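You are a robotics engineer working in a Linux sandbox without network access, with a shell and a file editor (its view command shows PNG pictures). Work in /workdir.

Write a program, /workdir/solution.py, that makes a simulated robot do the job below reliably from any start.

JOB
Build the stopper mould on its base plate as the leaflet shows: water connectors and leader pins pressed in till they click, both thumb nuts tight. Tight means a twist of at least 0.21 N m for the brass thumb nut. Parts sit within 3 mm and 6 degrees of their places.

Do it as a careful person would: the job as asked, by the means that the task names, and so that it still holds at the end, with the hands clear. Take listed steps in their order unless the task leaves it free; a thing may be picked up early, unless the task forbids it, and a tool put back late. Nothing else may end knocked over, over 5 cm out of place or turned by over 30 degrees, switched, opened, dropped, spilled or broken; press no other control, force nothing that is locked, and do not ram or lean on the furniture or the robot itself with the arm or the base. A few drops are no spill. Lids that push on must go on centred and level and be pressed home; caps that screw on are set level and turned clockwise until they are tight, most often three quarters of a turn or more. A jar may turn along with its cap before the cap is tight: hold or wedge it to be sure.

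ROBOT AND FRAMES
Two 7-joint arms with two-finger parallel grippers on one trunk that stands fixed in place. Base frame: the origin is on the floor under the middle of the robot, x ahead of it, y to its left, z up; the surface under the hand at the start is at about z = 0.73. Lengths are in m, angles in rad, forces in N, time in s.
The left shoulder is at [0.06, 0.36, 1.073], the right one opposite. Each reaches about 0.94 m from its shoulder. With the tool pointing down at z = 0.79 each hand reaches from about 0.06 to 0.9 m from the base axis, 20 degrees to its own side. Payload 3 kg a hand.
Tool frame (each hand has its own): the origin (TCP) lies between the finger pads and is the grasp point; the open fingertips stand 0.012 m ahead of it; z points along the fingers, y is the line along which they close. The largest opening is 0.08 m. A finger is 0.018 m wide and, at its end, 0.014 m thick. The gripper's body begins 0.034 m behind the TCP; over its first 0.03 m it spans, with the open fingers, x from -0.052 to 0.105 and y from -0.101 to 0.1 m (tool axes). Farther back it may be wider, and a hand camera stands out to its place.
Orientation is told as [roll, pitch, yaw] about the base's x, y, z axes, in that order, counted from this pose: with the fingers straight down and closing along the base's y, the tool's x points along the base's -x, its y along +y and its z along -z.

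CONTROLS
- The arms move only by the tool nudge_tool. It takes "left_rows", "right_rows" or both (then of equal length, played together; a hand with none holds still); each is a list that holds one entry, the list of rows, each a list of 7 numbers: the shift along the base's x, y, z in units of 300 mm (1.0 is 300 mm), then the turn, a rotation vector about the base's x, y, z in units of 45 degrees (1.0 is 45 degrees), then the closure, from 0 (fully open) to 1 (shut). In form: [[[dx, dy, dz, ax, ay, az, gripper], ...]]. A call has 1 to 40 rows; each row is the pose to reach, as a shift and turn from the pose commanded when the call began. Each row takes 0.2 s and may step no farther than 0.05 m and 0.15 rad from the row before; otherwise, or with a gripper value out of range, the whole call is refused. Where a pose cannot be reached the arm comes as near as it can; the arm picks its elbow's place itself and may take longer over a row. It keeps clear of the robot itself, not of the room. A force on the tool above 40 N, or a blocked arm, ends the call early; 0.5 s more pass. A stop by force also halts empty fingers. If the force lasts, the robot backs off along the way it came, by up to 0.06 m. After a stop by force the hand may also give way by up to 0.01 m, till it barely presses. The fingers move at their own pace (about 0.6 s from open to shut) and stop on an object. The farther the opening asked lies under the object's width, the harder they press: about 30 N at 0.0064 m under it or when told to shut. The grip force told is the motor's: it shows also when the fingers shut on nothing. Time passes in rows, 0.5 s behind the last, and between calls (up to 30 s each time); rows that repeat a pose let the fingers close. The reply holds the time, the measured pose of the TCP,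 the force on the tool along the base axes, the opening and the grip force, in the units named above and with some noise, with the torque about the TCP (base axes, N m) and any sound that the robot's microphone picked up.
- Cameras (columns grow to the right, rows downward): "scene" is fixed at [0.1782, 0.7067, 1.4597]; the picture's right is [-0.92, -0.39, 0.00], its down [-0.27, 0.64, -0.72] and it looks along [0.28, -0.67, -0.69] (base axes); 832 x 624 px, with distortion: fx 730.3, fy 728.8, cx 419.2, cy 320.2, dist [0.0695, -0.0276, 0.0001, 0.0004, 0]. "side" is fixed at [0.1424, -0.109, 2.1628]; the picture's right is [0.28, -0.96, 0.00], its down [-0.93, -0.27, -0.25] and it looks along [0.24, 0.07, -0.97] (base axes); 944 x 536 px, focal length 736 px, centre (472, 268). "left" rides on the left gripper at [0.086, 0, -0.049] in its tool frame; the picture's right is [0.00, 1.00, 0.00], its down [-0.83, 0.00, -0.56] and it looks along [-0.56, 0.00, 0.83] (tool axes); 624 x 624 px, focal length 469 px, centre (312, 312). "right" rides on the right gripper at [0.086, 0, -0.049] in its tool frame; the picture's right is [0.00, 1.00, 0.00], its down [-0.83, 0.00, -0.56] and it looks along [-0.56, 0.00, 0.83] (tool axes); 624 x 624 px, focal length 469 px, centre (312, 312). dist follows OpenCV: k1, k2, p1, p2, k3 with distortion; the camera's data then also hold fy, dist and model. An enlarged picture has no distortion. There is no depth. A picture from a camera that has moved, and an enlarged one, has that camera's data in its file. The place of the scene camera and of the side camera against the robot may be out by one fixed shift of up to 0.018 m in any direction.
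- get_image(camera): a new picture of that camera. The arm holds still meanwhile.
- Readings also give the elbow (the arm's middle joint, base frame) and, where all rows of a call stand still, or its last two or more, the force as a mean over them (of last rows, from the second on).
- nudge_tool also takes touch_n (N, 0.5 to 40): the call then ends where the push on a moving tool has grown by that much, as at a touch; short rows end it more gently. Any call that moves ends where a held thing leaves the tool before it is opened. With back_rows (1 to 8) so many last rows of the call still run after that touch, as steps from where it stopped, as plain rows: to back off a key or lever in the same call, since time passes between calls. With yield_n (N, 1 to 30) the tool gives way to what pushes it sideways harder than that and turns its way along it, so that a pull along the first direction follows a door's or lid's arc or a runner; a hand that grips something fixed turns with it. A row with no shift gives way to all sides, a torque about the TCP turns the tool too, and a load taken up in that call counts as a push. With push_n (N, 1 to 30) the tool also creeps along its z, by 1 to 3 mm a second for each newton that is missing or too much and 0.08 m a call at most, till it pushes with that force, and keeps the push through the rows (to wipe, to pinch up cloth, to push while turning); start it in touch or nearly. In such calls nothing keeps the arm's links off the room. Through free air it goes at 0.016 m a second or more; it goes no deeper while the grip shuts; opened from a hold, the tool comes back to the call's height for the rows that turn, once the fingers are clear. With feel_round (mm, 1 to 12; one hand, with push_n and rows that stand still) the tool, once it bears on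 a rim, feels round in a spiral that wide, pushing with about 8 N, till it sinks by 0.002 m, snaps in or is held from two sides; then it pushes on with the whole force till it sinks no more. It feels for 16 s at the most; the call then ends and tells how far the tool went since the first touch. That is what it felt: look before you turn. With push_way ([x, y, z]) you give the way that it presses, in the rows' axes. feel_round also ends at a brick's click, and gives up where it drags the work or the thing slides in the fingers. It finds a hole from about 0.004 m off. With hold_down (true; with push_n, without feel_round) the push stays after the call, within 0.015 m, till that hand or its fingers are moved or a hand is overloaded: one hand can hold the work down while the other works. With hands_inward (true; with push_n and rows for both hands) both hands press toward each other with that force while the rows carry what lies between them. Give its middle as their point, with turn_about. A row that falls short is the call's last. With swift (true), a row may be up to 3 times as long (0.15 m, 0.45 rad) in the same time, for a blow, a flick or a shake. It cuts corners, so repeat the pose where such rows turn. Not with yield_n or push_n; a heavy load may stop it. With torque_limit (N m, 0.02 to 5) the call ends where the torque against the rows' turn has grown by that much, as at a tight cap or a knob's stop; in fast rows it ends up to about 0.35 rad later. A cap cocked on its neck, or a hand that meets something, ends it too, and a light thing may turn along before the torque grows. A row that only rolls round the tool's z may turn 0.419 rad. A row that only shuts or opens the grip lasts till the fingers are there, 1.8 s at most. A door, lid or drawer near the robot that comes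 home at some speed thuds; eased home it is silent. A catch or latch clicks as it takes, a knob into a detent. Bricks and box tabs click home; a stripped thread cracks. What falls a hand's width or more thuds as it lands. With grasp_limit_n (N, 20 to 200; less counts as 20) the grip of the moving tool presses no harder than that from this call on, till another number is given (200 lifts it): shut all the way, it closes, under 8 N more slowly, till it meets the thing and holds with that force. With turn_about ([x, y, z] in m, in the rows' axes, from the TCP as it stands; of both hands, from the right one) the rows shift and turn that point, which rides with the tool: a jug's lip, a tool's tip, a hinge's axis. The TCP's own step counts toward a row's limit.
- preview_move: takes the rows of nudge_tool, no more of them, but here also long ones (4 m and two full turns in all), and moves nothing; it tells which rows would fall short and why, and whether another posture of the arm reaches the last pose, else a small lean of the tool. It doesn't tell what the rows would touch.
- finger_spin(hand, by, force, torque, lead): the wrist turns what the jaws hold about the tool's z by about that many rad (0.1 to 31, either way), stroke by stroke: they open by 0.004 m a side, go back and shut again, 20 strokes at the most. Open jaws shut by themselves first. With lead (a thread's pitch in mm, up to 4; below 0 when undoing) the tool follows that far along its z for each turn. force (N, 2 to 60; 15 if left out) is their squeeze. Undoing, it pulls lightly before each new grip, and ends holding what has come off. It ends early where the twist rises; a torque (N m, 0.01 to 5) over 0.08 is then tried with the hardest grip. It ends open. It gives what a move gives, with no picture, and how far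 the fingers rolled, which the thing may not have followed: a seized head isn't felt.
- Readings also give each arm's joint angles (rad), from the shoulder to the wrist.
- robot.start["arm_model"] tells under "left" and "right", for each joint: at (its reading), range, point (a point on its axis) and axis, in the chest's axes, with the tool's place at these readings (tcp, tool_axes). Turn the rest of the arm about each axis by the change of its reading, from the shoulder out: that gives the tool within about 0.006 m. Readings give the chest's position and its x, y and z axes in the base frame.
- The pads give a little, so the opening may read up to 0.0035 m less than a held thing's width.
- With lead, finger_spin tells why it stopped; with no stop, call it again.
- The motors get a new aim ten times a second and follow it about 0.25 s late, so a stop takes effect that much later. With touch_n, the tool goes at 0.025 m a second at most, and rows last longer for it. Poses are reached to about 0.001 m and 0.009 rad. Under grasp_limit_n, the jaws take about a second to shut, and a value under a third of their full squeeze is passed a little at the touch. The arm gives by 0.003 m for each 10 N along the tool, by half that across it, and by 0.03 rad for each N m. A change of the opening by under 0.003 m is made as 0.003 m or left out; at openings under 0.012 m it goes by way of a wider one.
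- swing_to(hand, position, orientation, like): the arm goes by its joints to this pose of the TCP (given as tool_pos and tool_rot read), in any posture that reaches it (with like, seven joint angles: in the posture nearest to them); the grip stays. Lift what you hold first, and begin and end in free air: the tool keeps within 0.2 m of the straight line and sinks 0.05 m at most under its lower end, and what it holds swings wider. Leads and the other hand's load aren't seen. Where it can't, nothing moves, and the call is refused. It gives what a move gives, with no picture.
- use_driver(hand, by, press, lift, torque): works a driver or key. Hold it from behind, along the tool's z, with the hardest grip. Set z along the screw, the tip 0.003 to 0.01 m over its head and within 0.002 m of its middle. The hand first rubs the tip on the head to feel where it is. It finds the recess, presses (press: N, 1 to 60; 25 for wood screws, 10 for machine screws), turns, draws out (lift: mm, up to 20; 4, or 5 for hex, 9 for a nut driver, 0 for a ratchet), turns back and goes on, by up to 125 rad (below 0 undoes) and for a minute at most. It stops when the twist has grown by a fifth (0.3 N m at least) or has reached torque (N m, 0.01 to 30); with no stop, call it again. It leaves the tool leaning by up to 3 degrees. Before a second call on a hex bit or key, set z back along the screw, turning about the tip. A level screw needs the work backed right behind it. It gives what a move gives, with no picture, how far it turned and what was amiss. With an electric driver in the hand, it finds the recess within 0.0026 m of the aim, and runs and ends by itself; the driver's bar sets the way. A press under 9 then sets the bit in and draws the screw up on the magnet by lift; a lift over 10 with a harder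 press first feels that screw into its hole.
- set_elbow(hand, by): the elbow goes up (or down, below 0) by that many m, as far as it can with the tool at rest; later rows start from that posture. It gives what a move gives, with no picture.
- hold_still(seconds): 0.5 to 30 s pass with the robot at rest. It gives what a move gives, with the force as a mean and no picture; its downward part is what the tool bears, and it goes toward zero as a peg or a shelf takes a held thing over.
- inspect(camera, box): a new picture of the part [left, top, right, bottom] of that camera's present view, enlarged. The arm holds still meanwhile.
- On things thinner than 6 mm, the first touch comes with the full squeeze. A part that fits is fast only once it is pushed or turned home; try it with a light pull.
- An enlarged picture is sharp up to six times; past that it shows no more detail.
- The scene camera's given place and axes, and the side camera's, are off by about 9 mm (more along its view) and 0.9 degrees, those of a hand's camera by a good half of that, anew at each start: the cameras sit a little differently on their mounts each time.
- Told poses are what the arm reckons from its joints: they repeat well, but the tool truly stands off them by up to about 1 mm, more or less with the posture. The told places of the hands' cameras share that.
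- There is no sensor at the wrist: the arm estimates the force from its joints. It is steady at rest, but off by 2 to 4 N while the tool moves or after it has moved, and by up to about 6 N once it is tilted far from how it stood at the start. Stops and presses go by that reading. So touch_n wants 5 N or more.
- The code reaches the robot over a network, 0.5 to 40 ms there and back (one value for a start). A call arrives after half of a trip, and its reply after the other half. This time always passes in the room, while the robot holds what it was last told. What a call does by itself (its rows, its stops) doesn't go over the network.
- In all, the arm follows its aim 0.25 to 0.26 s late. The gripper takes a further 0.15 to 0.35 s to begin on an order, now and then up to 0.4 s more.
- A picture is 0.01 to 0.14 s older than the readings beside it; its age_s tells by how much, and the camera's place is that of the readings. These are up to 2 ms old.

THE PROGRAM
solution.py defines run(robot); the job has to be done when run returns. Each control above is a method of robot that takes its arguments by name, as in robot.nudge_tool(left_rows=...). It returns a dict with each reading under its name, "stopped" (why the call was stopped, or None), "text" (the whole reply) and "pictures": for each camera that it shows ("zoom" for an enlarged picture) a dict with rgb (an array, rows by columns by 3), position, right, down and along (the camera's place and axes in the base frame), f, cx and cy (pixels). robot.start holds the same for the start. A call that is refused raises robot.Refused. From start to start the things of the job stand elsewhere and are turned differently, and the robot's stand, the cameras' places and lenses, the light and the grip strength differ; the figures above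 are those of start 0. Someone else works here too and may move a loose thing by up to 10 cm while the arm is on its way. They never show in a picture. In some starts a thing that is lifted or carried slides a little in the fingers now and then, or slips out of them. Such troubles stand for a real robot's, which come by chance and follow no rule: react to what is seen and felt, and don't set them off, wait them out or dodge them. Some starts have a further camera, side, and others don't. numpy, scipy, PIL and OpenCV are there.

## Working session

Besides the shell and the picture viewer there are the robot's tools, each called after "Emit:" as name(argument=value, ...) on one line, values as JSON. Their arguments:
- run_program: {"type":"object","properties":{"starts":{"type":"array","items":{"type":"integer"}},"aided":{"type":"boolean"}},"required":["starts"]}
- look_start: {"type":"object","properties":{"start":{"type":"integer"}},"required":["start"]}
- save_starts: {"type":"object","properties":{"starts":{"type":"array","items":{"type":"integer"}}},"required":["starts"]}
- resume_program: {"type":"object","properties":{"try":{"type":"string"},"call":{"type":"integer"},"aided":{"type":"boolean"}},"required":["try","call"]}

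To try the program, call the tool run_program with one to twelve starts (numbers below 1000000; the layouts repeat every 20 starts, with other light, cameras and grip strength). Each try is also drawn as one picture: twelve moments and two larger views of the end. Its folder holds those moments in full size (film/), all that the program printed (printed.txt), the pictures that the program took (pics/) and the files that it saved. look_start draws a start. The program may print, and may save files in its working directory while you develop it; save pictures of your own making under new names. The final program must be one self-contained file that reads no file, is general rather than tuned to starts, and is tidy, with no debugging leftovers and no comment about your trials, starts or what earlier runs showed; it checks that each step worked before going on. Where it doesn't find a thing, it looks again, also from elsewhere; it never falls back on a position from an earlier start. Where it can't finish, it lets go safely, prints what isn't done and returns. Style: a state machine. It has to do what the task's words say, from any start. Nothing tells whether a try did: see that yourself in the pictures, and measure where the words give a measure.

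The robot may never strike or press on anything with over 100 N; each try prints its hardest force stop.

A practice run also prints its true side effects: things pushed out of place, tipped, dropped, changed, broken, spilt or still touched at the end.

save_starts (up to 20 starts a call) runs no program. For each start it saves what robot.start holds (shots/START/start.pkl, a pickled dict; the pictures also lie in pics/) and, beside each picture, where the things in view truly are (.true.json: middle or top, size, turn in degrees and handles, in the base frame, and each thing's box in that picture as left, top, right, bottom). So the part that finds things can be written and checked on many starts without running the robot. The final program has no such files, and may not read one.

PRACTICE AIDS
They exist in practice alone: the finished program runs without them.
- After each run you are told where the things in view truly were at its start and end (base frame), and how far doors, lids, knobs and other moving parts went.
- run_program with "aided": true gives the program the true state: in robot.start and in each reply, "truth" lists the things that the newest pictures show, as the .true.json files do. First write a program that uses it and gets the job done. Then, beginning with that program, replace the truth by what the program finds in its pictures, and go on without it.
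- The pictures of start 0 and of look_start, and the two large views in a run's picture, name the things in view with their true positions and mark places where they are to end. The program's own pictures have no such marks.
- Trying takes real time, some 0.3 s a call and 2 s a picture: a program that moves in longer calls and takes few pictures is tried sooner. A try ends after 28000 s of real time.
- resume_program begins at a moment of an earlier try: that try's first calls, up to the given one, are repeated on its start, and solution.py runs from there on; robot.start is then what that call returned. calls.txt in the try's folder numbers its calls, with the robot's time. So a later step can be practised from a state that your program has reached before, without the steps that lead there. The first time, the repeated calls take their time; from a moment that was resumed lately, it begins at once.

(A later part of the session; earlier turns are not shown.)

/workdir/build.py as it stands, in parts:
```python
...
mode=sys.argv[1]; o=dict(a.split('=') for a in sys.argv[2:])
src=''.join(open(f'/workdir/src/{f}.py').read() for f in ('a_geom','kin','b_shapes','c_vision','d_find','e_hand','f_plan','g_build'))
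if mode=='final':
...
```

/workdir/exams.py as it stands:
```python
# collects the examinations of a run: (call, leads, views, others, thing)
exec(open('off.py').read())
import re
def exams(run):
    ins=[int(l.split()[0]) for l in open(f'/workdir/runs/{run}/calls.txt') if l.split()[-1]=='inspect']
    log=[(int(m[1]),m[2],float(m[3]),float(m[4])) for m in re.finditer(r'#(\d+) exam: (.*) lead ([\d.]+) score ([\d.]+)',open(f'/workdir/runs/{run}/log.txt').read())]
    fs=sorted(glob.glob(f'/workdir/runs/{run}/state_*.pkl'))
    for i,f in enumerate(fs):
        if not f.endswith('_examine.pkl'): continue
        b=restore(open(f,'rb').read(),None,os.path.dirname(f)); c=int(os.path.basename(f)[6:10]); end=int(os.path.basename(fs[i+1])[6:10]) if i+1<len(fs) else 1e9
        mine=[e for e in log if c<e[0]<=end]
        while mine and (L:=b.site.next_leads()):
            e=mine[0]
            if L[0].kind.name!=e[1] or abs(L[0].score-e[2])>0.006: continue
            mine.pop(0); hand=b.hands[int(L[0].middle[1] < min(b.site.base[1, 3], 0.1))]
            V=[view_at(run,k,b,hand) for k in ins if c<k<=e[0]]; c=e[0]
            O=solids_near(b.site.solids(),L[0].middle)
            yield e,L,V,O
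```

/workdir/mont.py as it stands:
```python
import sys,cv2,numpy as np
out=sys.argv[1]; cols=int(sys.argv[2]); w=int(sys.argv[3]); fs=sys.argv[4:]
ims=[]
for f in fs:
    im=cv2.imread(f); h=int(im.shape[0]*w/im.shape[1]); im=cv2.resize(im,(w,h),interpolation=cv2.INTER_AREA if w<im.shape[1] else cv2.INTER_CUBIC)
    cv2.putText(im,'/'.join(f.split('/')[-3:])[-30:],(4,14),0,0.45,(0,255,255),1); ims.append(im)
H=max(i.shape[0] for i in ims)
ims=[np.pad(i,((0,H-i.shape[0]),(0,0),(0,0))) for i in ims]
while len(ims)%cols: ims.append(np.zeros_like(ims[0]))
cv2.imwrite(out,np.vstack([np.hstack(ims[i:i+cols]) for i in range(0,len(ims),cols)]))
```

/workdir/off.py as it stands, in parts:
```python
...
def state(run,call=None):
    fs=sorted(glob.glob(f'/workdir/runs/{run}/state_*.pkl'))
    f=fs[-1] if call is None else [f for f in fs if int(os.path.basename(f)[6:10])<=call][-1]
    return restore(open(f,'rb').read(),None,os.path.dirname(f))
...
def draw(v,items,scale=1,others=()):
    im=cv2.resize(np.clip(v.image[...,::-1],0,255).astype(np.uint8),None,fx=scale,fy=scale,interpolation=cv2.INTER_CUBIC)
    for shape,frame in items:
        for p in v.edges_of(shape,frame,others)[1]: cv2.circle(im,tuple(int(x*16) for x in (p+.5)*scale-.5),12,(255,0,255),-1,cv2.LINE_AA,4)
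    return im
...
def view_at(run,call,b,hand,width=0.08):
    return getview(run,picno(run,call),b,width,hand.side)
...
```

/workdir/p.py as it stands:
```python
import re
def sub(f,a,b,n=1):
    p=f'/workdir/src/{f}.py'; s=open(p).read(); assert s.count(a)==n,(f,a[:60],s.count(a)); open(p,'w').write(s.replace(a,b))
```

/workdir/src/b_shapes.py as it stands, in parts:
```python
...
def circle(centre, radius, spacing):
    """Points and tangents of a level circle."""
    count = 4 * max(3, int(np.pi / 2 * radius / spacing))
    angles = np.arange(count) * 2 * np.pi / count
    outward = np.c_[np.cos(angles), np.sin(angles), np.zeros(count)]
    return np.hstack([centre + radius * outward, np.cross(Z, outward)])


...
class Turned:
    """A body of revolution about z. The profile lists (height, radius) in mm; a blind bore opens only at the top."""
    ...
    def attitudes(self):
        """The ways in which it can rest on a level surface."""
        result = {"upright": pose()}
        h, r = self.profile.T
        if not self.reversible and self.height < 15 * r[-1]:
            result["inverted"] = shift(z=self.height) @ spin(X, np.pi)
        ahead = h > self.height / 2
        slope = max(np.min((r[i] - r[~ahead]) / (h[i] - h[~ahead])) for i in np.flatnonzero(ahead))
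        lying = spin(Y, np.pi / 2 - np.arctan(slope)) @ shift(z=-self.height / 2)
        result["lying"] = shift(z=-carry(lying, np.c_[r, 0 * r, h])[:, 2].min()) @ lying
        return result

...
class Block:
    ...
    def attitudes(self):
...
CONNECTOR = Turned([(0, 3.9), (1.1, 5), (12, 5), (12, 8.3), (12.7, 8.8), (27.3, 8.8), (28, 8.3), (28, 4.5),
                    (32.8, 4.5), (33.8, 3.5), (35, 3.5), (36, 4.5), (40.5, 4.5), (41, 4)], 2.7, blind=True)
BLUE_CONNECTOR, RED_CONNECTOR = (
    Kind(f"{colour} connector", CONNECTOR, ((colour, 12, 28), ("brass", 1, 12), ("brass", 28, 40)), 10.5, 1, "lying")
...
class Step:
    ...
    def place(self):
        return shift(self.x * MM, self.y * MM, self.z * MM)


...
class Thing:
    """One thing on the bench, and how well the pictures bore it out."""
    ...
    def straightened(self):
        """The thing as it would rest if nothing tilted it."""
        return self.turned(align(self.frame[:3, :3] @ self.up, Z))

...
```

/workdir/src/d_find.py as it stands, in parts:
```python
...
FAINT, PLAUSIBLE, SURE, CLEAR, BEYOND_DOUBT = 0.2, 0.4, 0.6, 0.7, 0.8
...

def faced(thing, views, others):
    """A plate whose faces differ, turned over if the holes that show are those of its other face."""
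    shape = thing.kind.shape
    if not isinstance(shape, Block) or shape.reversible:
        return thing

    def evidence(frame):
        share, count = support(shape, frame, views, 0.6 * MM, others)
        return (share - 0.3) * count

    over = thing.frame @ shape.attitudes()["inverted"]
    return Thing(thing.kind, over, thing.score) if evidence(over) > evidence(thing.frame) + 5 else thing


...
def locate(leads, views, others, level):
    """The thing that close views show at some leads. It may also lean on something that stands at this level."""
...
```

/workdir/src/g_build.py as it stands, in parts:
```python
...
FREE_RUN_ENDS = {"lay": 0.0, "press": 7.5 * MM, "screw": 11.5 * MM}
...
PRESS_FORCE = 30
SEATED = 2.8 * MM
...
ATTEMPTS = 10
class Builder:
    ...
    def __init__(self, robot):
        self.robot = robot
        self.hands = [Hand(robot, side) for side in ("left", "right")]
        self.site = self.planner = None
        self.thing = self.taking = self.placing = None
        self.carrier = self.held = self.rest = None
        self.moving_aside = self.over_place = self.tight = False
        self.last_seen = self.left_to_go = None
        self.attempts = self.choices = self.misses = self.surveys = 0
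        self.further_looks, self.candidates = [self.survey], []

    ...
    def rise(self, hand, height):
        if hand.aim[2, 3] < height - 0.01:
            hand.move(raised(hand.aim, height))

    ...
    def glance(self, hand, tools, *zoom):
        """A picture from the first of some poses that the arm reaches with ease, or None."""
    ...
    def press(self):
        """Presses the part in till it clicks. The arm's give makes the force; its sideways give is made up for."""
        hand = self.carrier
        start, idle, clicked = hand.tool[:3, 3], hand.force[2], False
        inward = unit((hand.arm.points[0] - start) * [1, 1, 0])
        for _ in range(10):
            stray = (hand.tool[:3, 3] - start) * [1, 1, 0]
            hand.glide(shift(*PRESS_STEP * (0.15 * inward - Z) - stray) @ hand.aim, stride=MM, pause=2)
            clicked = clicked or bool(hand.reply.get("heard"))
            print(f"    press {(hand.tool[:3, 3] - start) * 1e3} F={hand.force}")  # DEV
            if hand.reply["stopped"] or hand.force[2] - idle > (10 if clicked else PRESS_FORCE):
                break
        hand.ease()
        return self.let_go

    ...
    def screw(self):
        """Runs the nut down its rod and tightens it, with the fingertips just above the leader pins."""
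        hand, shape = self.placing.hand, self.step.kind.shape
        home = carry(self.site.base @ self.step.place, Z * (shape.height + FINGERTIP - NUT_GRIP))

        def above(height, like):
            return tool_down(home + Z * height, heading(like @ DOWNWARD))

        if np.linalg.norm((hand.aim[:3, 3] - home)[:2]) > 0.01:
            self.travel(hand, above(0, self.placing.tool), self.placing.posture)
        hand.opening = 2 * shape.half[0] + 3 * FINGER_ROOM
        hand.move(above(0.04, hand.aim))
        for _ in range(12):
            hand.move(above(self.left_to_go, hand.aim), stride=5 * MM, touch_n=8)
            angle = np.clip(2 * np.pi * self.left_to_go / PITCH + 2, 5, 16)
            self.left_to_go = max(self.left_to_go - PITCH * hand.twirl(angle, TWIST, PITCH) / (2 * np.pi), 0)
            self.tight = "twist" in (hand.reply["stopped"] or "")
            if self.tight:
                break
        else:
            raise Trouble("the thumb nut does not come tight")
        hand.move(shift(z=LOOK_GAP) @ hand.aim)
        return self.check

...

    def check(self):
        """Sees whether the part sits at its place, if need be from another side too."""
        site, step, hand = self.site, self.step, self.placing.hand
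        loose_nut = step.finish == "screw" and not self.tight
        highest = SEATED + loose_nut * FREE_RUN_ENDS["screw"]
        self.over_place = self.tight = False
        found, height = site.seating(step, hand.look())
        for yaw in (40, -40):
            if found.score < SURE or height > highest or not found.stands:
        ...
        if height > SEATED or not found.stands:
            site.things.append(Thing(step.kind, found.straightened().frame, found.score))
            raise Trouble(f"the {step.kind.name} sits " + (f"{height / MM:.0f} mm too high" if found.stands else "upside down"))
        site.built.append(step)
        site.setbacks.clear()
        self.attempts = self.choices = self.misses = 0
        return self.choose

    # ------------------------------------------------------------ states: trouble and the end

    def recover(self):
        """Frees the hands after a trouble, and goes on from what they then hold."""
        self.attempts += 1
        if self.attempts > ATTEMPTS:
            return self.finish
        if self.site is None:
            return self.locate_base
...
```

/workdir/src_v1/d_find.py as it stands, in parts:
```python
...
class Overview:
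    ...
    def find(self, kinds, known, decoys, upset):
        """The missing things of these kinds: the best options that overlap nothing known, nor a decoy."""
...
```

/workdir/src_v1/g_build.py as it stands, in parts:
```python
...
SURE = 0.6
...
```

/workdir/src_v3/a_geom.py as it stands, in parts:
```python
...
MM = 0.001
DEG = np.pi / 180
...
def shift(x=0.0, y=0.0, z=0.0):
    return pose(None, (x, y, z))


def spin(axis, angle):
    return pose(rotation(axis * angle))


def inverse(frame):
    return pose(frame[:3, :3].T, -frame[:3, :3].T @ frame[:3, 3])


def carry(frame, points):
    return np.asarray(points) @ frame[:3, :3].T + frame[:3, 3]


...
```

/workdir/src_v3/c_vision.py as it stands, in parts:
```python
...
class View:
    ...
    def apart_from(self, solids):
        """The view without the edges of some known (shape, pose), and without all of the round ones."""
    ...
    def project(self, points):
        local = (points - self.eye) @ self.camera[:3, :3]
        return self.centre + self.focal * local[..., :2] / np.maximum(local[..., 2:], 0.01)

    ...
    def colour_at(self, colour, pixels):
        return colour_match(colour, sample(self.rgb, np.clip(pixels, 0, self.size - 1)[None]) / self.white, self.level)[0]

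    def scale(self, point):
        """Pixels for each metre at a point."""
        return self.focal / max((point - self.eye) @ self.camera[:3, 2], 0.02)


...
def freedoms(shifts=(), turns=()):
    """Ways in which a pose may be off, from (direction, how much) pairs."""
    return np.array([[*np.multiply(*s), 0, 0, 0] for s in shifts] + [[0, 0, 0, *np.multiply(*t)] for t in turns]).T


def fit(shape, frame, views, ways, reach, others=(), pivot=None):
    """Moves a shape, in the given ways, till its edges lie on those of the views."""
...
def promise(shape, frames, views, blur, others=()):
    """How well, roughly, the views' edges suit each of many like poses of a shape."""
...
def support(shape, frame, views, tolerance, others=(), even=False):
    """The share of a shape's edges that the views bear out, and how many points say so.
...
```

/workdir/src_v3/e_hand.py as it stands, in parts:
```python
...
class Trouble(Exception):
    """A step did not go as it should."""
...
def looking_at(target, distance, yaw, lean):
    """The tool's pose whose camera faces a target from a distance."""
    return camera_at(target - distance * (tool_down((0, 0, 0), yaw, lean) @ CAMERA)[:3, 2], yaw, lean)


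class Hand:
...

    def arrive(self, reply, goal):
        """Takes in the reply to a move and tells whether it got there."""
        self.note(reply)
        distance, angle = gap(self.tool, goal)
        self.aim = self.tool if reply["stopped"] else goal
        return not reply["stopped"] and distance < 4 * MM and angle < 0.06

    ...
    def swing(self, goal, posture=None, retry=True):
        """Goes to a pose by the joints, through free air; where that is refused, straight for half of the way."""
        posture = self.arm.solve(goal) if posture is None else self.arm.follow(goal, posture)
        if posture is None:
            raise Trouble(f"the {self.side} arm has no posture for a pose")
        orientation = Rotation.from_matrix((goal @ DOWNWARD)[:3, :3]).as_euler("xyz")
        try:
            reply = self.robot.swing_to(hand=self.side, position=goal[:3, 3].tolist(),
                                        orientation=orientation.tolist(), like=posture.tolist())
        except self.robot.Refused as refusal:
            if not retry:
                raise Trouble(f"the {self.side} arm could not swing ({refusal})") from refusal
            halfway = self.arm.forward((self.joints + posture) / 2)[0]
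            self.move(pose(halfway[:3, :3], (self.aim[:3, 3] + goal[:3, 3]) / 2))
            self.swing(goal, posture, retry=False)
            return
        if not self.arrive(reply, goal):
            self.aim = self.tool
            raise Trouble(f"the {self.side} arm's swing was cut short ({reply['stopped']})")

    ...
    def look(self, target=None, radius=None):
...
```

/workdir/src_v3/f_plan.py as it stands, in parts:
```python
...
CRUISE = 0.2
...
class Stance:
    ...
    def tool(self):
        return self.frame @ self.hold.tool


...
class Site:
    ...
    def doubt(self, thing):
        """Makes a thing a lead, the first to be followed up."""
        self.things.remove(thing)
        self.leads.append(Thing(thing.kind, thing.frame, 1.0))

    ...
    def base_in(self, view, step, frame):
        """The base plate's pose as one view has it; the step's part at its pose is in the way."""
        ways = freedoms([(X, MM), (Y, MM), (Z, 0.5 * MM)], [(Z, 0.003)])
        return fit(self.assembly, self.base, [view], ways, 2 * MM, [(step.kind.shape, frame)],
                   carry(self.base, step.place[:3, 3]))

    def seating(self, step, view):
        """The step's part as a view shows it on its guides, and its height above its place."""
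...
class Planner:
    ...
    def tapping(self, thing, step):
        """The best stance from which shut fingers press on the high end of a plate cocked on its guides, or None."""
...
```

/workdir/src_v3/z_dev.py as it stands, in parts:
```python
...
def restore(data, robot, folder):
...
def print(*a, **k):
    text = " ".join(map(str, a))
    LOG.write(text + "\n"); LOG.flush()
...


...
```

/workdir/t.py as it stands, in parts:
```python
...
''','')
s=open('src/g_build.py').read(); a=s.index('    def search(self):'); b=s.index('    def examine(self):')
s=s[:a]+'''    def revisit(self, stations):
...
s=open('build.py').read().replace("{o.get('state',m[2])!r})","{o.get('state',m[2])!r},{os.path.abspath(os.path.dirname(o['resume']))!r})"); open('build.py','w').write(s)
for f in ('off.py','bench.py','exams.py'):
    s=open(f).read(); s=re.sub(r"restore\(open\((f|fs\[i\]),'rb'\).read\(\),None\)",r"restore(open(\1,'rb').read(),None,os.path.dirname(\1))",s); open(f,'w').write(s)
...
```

```bash
cd /workdir; cat > /tmp/pp.py <<'E'
exec(open('p.py').read())
sub('d_find','''    """A plate whose faces differ, turned over if the holes that show are those of its other face."""
    shape = thing.kind.shape
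    if not isinstance(shape, Block) or shape.reversible:
        return thing

    def evidence(frame):
        share, count = support(shape, frame, views, 0.6 * MM, others)
        return (share - 0.3) * count

    over = thing.frame @ shape.attitudes()["inverted"]
    return Thing(thing.kind, over, thing.score) if evidence(over) > evidence(thing.frame) + 5 else thing
''','''    """A part whose faces differ mainly by their holes, turned over if the face that shows is the other one."""
    def evidence(frame):
        share, count = support(shape, frame, views, 0.6 * MM, others)
        return (share - 0.3) * count

    shape, wrong = thing.kind.shape, False
    over = thing.frame @ shift(z=shape.height) @ spin(X, np.pi)
    if isinstance(shape, Block) and not shape.reversible:
        wrong = evidence(over) > evidence(thing.frame) + 5
    elif shape is CONNECTOR and not thing.lies and views:
        end = carry(thing.frame if thing.stands else over, circle(Z * shape.height, MM, MM)[:, :3])
        wrong = thing.stands != (max(view.colour_at("jet", view.project(end)).mean() for view in views) > 0.2)
    return Thing(thing.kind, over, thing.score) if wrong else thing
''')
sub('g_build','self.moving_aside = self.over_place = self.tight = False','self.moving_aside = self.over_place = self.fast = False')
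sub('g_build','start, idle, clicked = hand.tool[:3, 3], hand.force[2], False','start, idle = hand.tool[:3, 3], hand.force[2]')
sub('g_build','''            clicked = clicked or bool(hand.reply.get("heard"))
''','''            self.fast = self.fast or hand.heard("snap", "click")
''')
sub('g_build','(10 if clicked else PRESS_FORCE)','(10 if self.fast else PRESS_FORCE)')
sub('g_build','''            self.tight = "twist" in (hand.reply["stopped"] or "")
            if self.tight:''','''            self.fast = "twist" in (hand.reply["stopped"] or "")
            if self.fast:''')
sub('e_hand','''    def arrive(self, reply, goal):''','''    def heard(self, *sounds):
        return any(sound in str(self.reply.get("heard")) for sound in sounds)

    def arrive(self, reply, goal):''')
s=open('src/g_build.py').read()
a=s.index('    def check(self):'); b=s.index('    # ------------------------------------------------------------ states: trouble and the end')
s=s[:a]+'''    def seating(self, highest):
        """The part at its place and its height above it, from another side too if the first look leaves doubt."""
        site, step, hand = self.site, self.step, self.placing.hand
        found, height = site.seating(step, hand.look())
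        for yaw in (40, -40):
            if found.score < SURE or height > highest or not found.stands:
                self.rise(hand, site.level + CRUISE)
                target = carry(site.base @ step.place, Z * step.kind.shape.half)
                view = self.glance(hand, [looking_at(target, 0.26, yaw * DEG, lean * DEG) for lean in (-10, 5)])
                if view is not None:
                    found, height = max((found, height), site.seating(step, view), key=lambda option: option[0].score)
        return found, height

    def check(self):
        """Sees whether the part sits at its place. One that is pressed must have clicked, a nut must have come tight."""
        site, step = self.site, self.step
        clicked, loose = step.finish == "press" and self.fast, step.finish != "lay" and not self.fast
        self.over_place = self.fast = False
        found, height = self.seating(SEATED + loose * FREE_RUN_ENDS[step.finish])
        self.last_seen = found.middle
        if found.score < PLAUSIBLE:
            raise Trouble(f"the {step.kind.name} is not at its place")
        if clicked or found.stands and height < SEATED and not loose:
            site.built.append(step)
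            site.setbacks.clear()
            self.attempts = self.choices = self.misses = 0
            return self.choose
        started = step.finish == "screw" and height < SEATED + FREE_RUN_ENDS["screw"]
        self.attempts += not (started and loose)
        if self.attempts > ATTEMPTS:
            return self.finish
        self.left_to_go = max(height, 0)
        if started:
            self.over_place = True
            return self.screw
        cocked = isinstance(step.kind.shape, Block) and SEATED < height < (step.mouth - step.z - 6) * MM
        if cocked and self.attempts <= ATTEMPTS / 2 and (stance := self.planner.tapping(found, step)):
            self.placing, self.over_place = stance, True
            return self.tap
        print(f"check: the {step.kind.name} " + (f"is not home, at {height / MM:.0f} mm" if found.stands else "is upside down"))
        site.things.append(Thing(step.kind, found.straightened().frame, found.score))
        return self.choose if step.finish == "press" else self.search

'''+s[b:]
open('src/g_build.py','w').write(s)
E
python3 /tmp/pp.py; grep -n "tight" src/*.py | cut -c1-140
cat > /tmp/b2.py <<'E'
exec(open('exams.py').read())
def dark(t,V):
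    end=carry(t.frame if t.stands else t.frame@CONNECTOR.attitudes()['inverted'],circle(Z*CONNECTOR.height,MM,MM)[:,:3]); return [round(float(v.colour_at('jet',v.project(end)).mean()),2) for v in V]
dev_view=lambda *a,**k:None
for run in sys.argv[1:]:
    log=open(f'runs/{run}/log.txt').read(); out=[]
    if 'could not swing' in log[:log.find('take 2 ')] or 'REFUSED' in log[:log.find('take 2 ')]: continue
    for f in sorted(glob.glob(f'runs/{run}/state_*_check.pkl'))[:3]:
        b=restore(open(f,'rb').read(),None,os.path.dirname(f)); c=int(os.path.basename(f)[6:10])
        if len(b.site.built)>1: continue
        h=b.placing.hand
        v=view_at(run,c+1,b,h,h.width); t,height=b.site.seating(b.step,v)
        base=b.site.base_in(v,b.step,b.site.base@b.step.place); t.frame=base@inverse(b.site.base)@t.frame
        out.append(f'{c} h {height*1e3:.1f} stands {t.stands} {dark(t,[v])}')
    print(run,' | '.join(out))
for e,L,V,O in exams('029_start42'):
    if e[0]==202:
        V=[v.apart_from(O) for v in V]
        t=locate(L,V,O,0.7292); print(t.score,t.up,t.middle,dark(t,V))
        break
E
python3 /tmp/b2.py $(ls runs/02[789]_*/calls.txt | cut -d/ -f2)
```

```text
src/g_build.py:424:        """Runs the nut down its rod and tightens it, with the fingertips just above the leader pins."""
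src/g_build.py:443:            raise Trouble("the thumb nut does not come tight")
src/g_build.py:473:        """Sees whether the part sits at its place. One that is pressed must have clicked, a nut must have come tight."""
027_start23 140 h 0.5 stands True [1.0] | 176 h 0.2 stands False [0.0]
027_start25 145 h 0.1 stands True [1.0] | 181 h -0.0 stands False [0.0]
027_start26 145 h 0.1 stands False [0.0] | 181 h 0.2 stands False [0.0]
027_start28 199 h -0.0 stands True [1.0] | 279 h 0.4 stands False [0.0]
027_start29 166 h 1.5 stands False [0.0] | 201 h -0.1 stands False [0.0]
027_start36 133 h 0.0 stands False [0.0] | 221 h 0.1 stands True [1.0] | 284 h 0.1 stands False [0.0]
027_start39 235 h 0.0 stands False [0.0] | 282 h 0.3 stands False [0.0]
028_start20 170 h 0.6 stands True [1.0] | 259 h -0.1 stands False [0.0]
028_start22 182 h 0.0 stands True [1.0] | 257 h 0.0 stands False [0.0]
028_start24 143 h 0.1 stands False [0.0] | 180 h 0.2 stands False [0.0]
028_start31 168 h 0.4 stands False [0.0] | 227 h 0.1 stands False [0.0]
028_start32 141 h 0.1 stands True [1.0] | 176 h 0.4 stands True [0.25]
028_start33 143 h 0.1 stands True [1.0] | 180 h 0.2 stands False [0.0]
028_start35 144 h 0.1 stands False [0.0] | 270 h 0.2 stands False [0.0]
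028_start37 144 h 0.2 stands False [0.0] | 182 h 0.1 stands False [0.0]
028_start38 143 h 0.2 stands False [0.0] | 181 h 0.4 stands False [0.0]
028_start45 141 h 0.0 stands True [1.0] | 178 h 0.2 stands False [0.0]Traceback (most recent call last):
  File "/tmp/b2.py", line 12, in <module>
    v=view_at(run,c+1,b,h,h.width); t,height=b.site.seating(b.step,v)
  File "<string>", line 26, in view_at
  File "<string>", line 24, in picno
KeyError: 263
```

```bash
cd /workdir; cp src_v3/b_shapes.py src/b_shapes.py; cat > /tmp/pp.py <<'E'
exec(open('p.py').read())
sub('b_shapes','''BLUE_CONNECTOR, RED_CONNECTOR = (''','''CONNECTOR_BORE = Turned([(40.9, 2.7), (41, 2.7)])
BLUE_CONNECTOR, RED_CONNECTOR = (''')
sub('d_find','''        end = carry(thing.frame if thing.stands else over, circle(Z * shape.height, MM, MM)[:, :3])
        wrong = thing.stands != (max(view.colour_at("jet", view.project(end)).mean() for view in views) > 0.2)
''','''        wrong = thing.stands != any(shows_bore(thing.frame if thing.stands else over, view) for view in views)
''')
sub('d_find','''def faced(thing, views, others):''','''def shows_bore(frame, view):
    """Whether the upper end of a standing connector is the one with the bore."""
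    frame = fit(CONNECTOR_BORE, frame, [view], freedoms([(X, 1.5 * MM), (Y, 1.5 * MM)]), 2 * MM)
    return support(CONNECTOR_BORE, frame, [view], 0.4 * MM)[0] > SURE


def faced(thing, views, others):''')
E
python3 /tmp/pp.py
cat > /tmp/b2.py <<'E'
exec(open('exams.py').read())
def dark(t,V):
    fr=t.frame if t.stands else t.frame@CONNECTOR.attitudes()['inverted']
    return [round(float(support(CONNECTOR_BORE,fit(CONNECTOR_BORE, fr, [v], freedoms([(X, 1.5 * MM), (Y, 1.5 * MM)]), 2 * MM),[v],0.4*MM)[0]),2) for v in V]
dev_view=lambda *a,**k:None
for run in sys.argv[1:]:
    out=[]
    for f in sorted(glob.glob(f'runs/{run}/state_*_check.pkl'))[:3]:
        b=restore(open(f,'rb').read(),None,os.path.dirname(f)); c=int(os.path.basename(f)[6:10])
        if len(b.site.built)>1: continue
        h=b.placing.hand
        try: v=view_at(run,c+1,b,h,h.width)
        except KeyError: continue
        t,height=b.site.seating(b.step,v)
        base=b.site.base_in(v,b.step,b.site.base@b.step.place); t.frame=base@inverse(b.site.base)@t.frame
        out.append(f'{c} h {height*1e3:.1f} {t.stands} {dark(t,[v])}')
    print(run,' | '.join(out))
for e,L,V,O in exams('029_start42'):
    if e[0]==202:
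        V=[v.apart_from(O) for v in V]
        t=locate(L,V,O,0.7292); print(t.score,t.up,t.middle,dark(t,V))
        break
E
python3 /tmp/b2.py $(ls runs/02[789]_*/calls.txt | cut -d/ -f2)
```

```text
027_start21 230 h 0.0 False [0.0]
027_start23 140 h 0.6 True [0.84] | 176 h 0.2 True [0.84]
027_start25 145 h 0.1 True [0.84] | 181 h -0.0 True [0.84]
027_start26 145 h 0.2 True [0.84] | 181 h 0.3 True [0.84]
027_start28 199 h 0.0 True [0.84] | 279 h 0.4 True [0.84]
027_start29 166 h 1.5 True [0.84] | 201 h -0.1 True [0.84]
027_start36 133 h 12.3 False [0.23] | 221 h 0.1 True [0.84] | 284 h 0.1 True [0.84]
027_start39 235 h 0.0 True [0.84] | 282 h 0.3 True [0.84]
028_start20 170 h 0.6 True [0.84] | 259 h -0.1 True [0.84]
028_start22 182 h 0.1 True [0.84] | 257 h 0.1 True [0.84]
028_start24 143 h 0.1 True [0.84] | 180 h 0.2 True [0.84]
028_start31 168 h 0.4 True [0.84] | 227 h 0.2 True [0.84]
028_start32 141 h 0.2 True [0.84] | 176 h 0.4 True [0.84]
028_start33 143 h 0.2 True [0.84] | 180 h 0.3 True [0.84]
028_start35 144 h 0.2 True [0.84] | 270 h 0.2 True [0.84]
028_start37 144 h 0.3 True [0.84] | 182 h 0.1 True [0.84]
028_start38 143 h 0.2 True [0.84] | 181 h 0.4 True [0.84]
028_start45 141 h 0.1 True [0.84] | 178 h 0.2 True [0.84]
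029_start40 166 h 0.2 True [0.84]
029_start41 
029_start42 171 h 5.9 False [0.36] | 349 h -0.3 False [0.4] | 413 h 0.1 True [0.84]
029_start43 177 h 0.2 True [0.84] | 213 h 0.2 True [0.84]
029_start44 143 h 0.1 True [0.84] | 209 h 0.0 True [0.84]
029_start46 142 h 0.3 True [0.84] | 178 h 0.4 True [0.84]
029_start47 139 h 0.2 True [0.84] | 202 h 0.0 True [0.84]
029_start48 170 h 0.1 True [0.84] | 229 h 0.1 True [0.84]
029_start49 168 h 0.2 True [0.84] | 236 h 0.1 True [0.84]
029_start50 150 h 0.4 True [0.84] | 185 h 0.4 True [0.84]
0.5707700573864912 [0. 0. 1.] [0.5  0.04 0.76] [0.84, 0.41, 0.23]
```

```bash
cd /workdir; cat > /tmp/b2.py <<'E'
exec(open('exams.py').read())
dev_view=lambda *a,**k:None
run='029_start42'; ims=[]
def best(fr,v):
    fs=[fit(CONNECTOR_BORE, shift(x*MM,y*MM)@fr, [v], freedoms([(X, 1.5 * MM), (Y, 1.5 * MM)]), 1.5 * MM) for x in (-2,0,2) for y in (-2,0,2)]
    ss=[support(CONNECTOR_BORE,f,[v],0.4*MM)[0] for f in fs]; i=int(np.argmax(ss)); print(np.round(ss,2),(fs[i]-fr)[:3,3]*1e3); return fs[i]
def crop(v,items,fr):
    p=v.project(carry(fr,Z*0.03)).astype(int); r=int(22*MM*v.scale(fr[:3,3])); k=4
    im=draw(v,items,k); return im[max(p[1]-r,0)*k:(p[1]+r)*k,(p[0]-r)*k:(p[0]+r)*k]
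for c in (171,349):
    b=state(run,c); h=b.placing.hand; v=view_at(run,c+1,b,h,h.width)
    t,height=b.site.seating(b.step,v); base=b.site.base_in(v,b.step,b.site.base@b.step.place); fr=base@inverse(b.site.base)@t.frame
    fr=fr if t.stands else fr@CONNECTOR.attitudes()['inverted']
    ims.append(crop(v,[(CONNECTOR,fr),(CONNECTOR_BORE,best(fr,v))],fr))
for e,L,V,O in exams('029_start42'):
    if e[0]==202:
        V=[v.apart_from(O) for v in V]
        t=locate(L,V,O,0.7292)
        for v in V: ims.append(crop(v,[(CONNECTOR,t.frame),(CONNECTOR_BORE,best(t.frame,v))],t.frame))
        break
for i,im in enumerate(ims): cv2.imwrite(f'v/s{i}.png',im)
E
python3 /tmp/b2.py; python3 mont.py v/m1.png 5 360 v/s[0-4].png
```

```text
[0.41 0.46 0.34 0.84 0.84 0.3  0.32 0.33 0.16] [-0.47 -1.28  0.  ]
[0.45 0.39 0.3  0.44 0.4  0.24 0.35 0.36 0.28] [-1.03 -1.51  0.  ]
[0.37 0.29 0.21 0.35 0.84 0.33 0.27 0.33 0.33] [-0.4  -0.52  0.  ]
[0.44 0.43 0.38 0.51 0.41 0.43 0.5  0.28 0.14] [-0.38 -1.89  0.  ]
[0.34 0.31 0.1  0.2  0.21 0.22 0.84 0.44 0.08] [ 3.34 -1.85  0.  ]
```

View /workdir/v/m1.png

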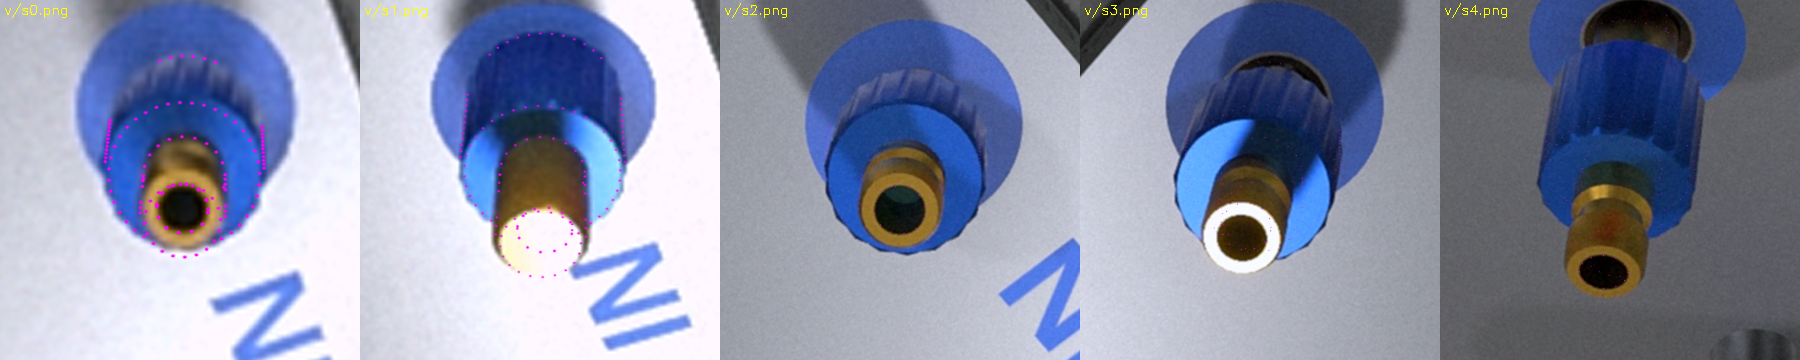

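```bash
cd /workdir; cat > /tmp/pp.py <<'E'
exec(open('p.py').read())
sub('d_find','''    frame = fit(CONNECTOR_BORE, frame, [view], freedoms([(X, 1.5 * MM), (Y, 1.5 * MM)]), 2 * MM)
    return support(CONNECTOR_BORE, frame, [view], 0.4 * MM)[0] > SURE
''','''    frames = np.array([shift(x, y) @ frame for x, y in itertools.product(np.linspace(-4, 4, 21) * MM, repeat=2)])
    return any(support(CONNECTOR_BORE, frames[i], [view], 0.4 * MM)[0] > CLEAR
               for i in np.argsort(-promise(CONNECTOR_BORE, frames, [view], 0.2 * MM))[:8])
''')
E
python3 /tmp/pp.py
cat > /tmp/b2.py <<'E'
exec(open('exams.py').read())
def dark(t,V):
    fr=t.frame if t.stands else t.frame@CONNECTOR.attitudes()['inverted']
    frames = np.array([shift(x, y) @ fr for x, y in itertools.product(np.linspace(-4, 4, 21) * MM, repeat=2)])
    return [round(float(max(support(CONNECTOR_BORE, frames[i], [view], 0.4 * MM)[0] for i in np.argsort(-promise(CONNECTOR_BORE, frames, [view], 0.2 * MM))[:8])),2) for view in V]
dev_view=lambda *a,**k:None
for run in sys.argv[1:]:
    out=[]
    for f in sorted(glob.glob(f'runs/{run}/state_*_check.pkl'))[:3]:
        b=restore(open(f,'rb').read(),None,os.path.dirname(f)); c=int(os.path.basename(f)[6:10])
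        if len(b.site.built)>1: continue
        h=b.placing.hand
        try: v=view_at(run,c+1,b,h,h.width)
        except KeyError: continue
        t,height=b.site.seating(b.step,v)
        base=b.site.base_in(v,b.step,b.site.base@b.step.place); t.frame=base@inverse(b.site.base)@t.frame
        out.append(f'{c} {t.stands} {dark(t,[v])}')
    print(run[4:],' | '.join(out),end=' || ')
for e,L,V,O in exams('029_start42'):
    if e[0]==202:
        V=[v.apart_from(O) for v in V]
        t=locate(L,V,O,0.7292); print(t.score,t.up,t.middle,dark(t,V))
        break
E
python3 /tmp/b2.py $(ls runs/02[89]_*/calls.txt | cut -d/ -f2)
```

```text
start20 170 True [0.84] | 259 True [0.84] || start22 182 True [0.75] | 257 True [0.83] || start24 143 True [0.83] | 180 True [0.84] || start31 168 True [0.84] | 227 True [0.84] || start32 141 True [0.84] | 176 True [0.84] || start33 143 True [0.84] | 180 True [0.84] || start35 144 True [0.84] | 270 True [0.84] || start37 144 True [0.84] | 182 True [0.84] || start38 143 True [0.84] | 181 True [0.84] || start45 141 True [0.84] | 178 True [0.84] || start40 166 True [0.84] || start41  || start42 171 True [0.84] | 349 False [0.46] | 413 True [0.84] || start43 177 True [0.84] | 213 True [0.84] || start44 143 True [0.84] | 209 True [0.84] || start46 142 True [0.83] | 178 True [0.84] || start47 139 True [0.84] | 202 True [0.84] || start48 170 True [0.84] | 229 True [0.84] || start49 168 True [0.83] | 236 True [0.83] || start50 150 True [0.79] | 185 True [0.83] || 0.5707700573864912 [0. 0. 1.] [0.5  0.04 0.76] [0.84, 0.84, 0.84]
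```

```bash
cd /workdir && ls && wc -l src/*.py
```

```text
__pycache__
an1.py
bench.py
build.py
cal.npy
cal1.py
cal2.npy
cal2.py
dbg.py
dev.py
dev_0000_check.jpg
devcal.py
dump.py
dump.txt
ex1.py
ex2.py
ex3.py
ex4.py
ex5.py
exams.py
fixup.py
flow.sh
lg.sh
log.txt
mont.py
off.py
p.py
pics
rect.py
runs
shots
solution.py
src
src_v1
src_v2
src_v3
start0
stress.py
stress_pins.py
t.py
t1.py
tf.sh
tfind.py
tmap.py
tplan.py
tplan2.py
v
verify.sh
vlib.py
xlib.py
    82 src/a_geom.py
   336 src/b_shapes.py
   328 src/c_vision.py
   317 src/d_find.py
   161 src/e_hand.py
   514 src/f_plan.py
   541 src/g_build.py
    80 src/kin.py
   125 src/z_dev.py
  2484 total
```

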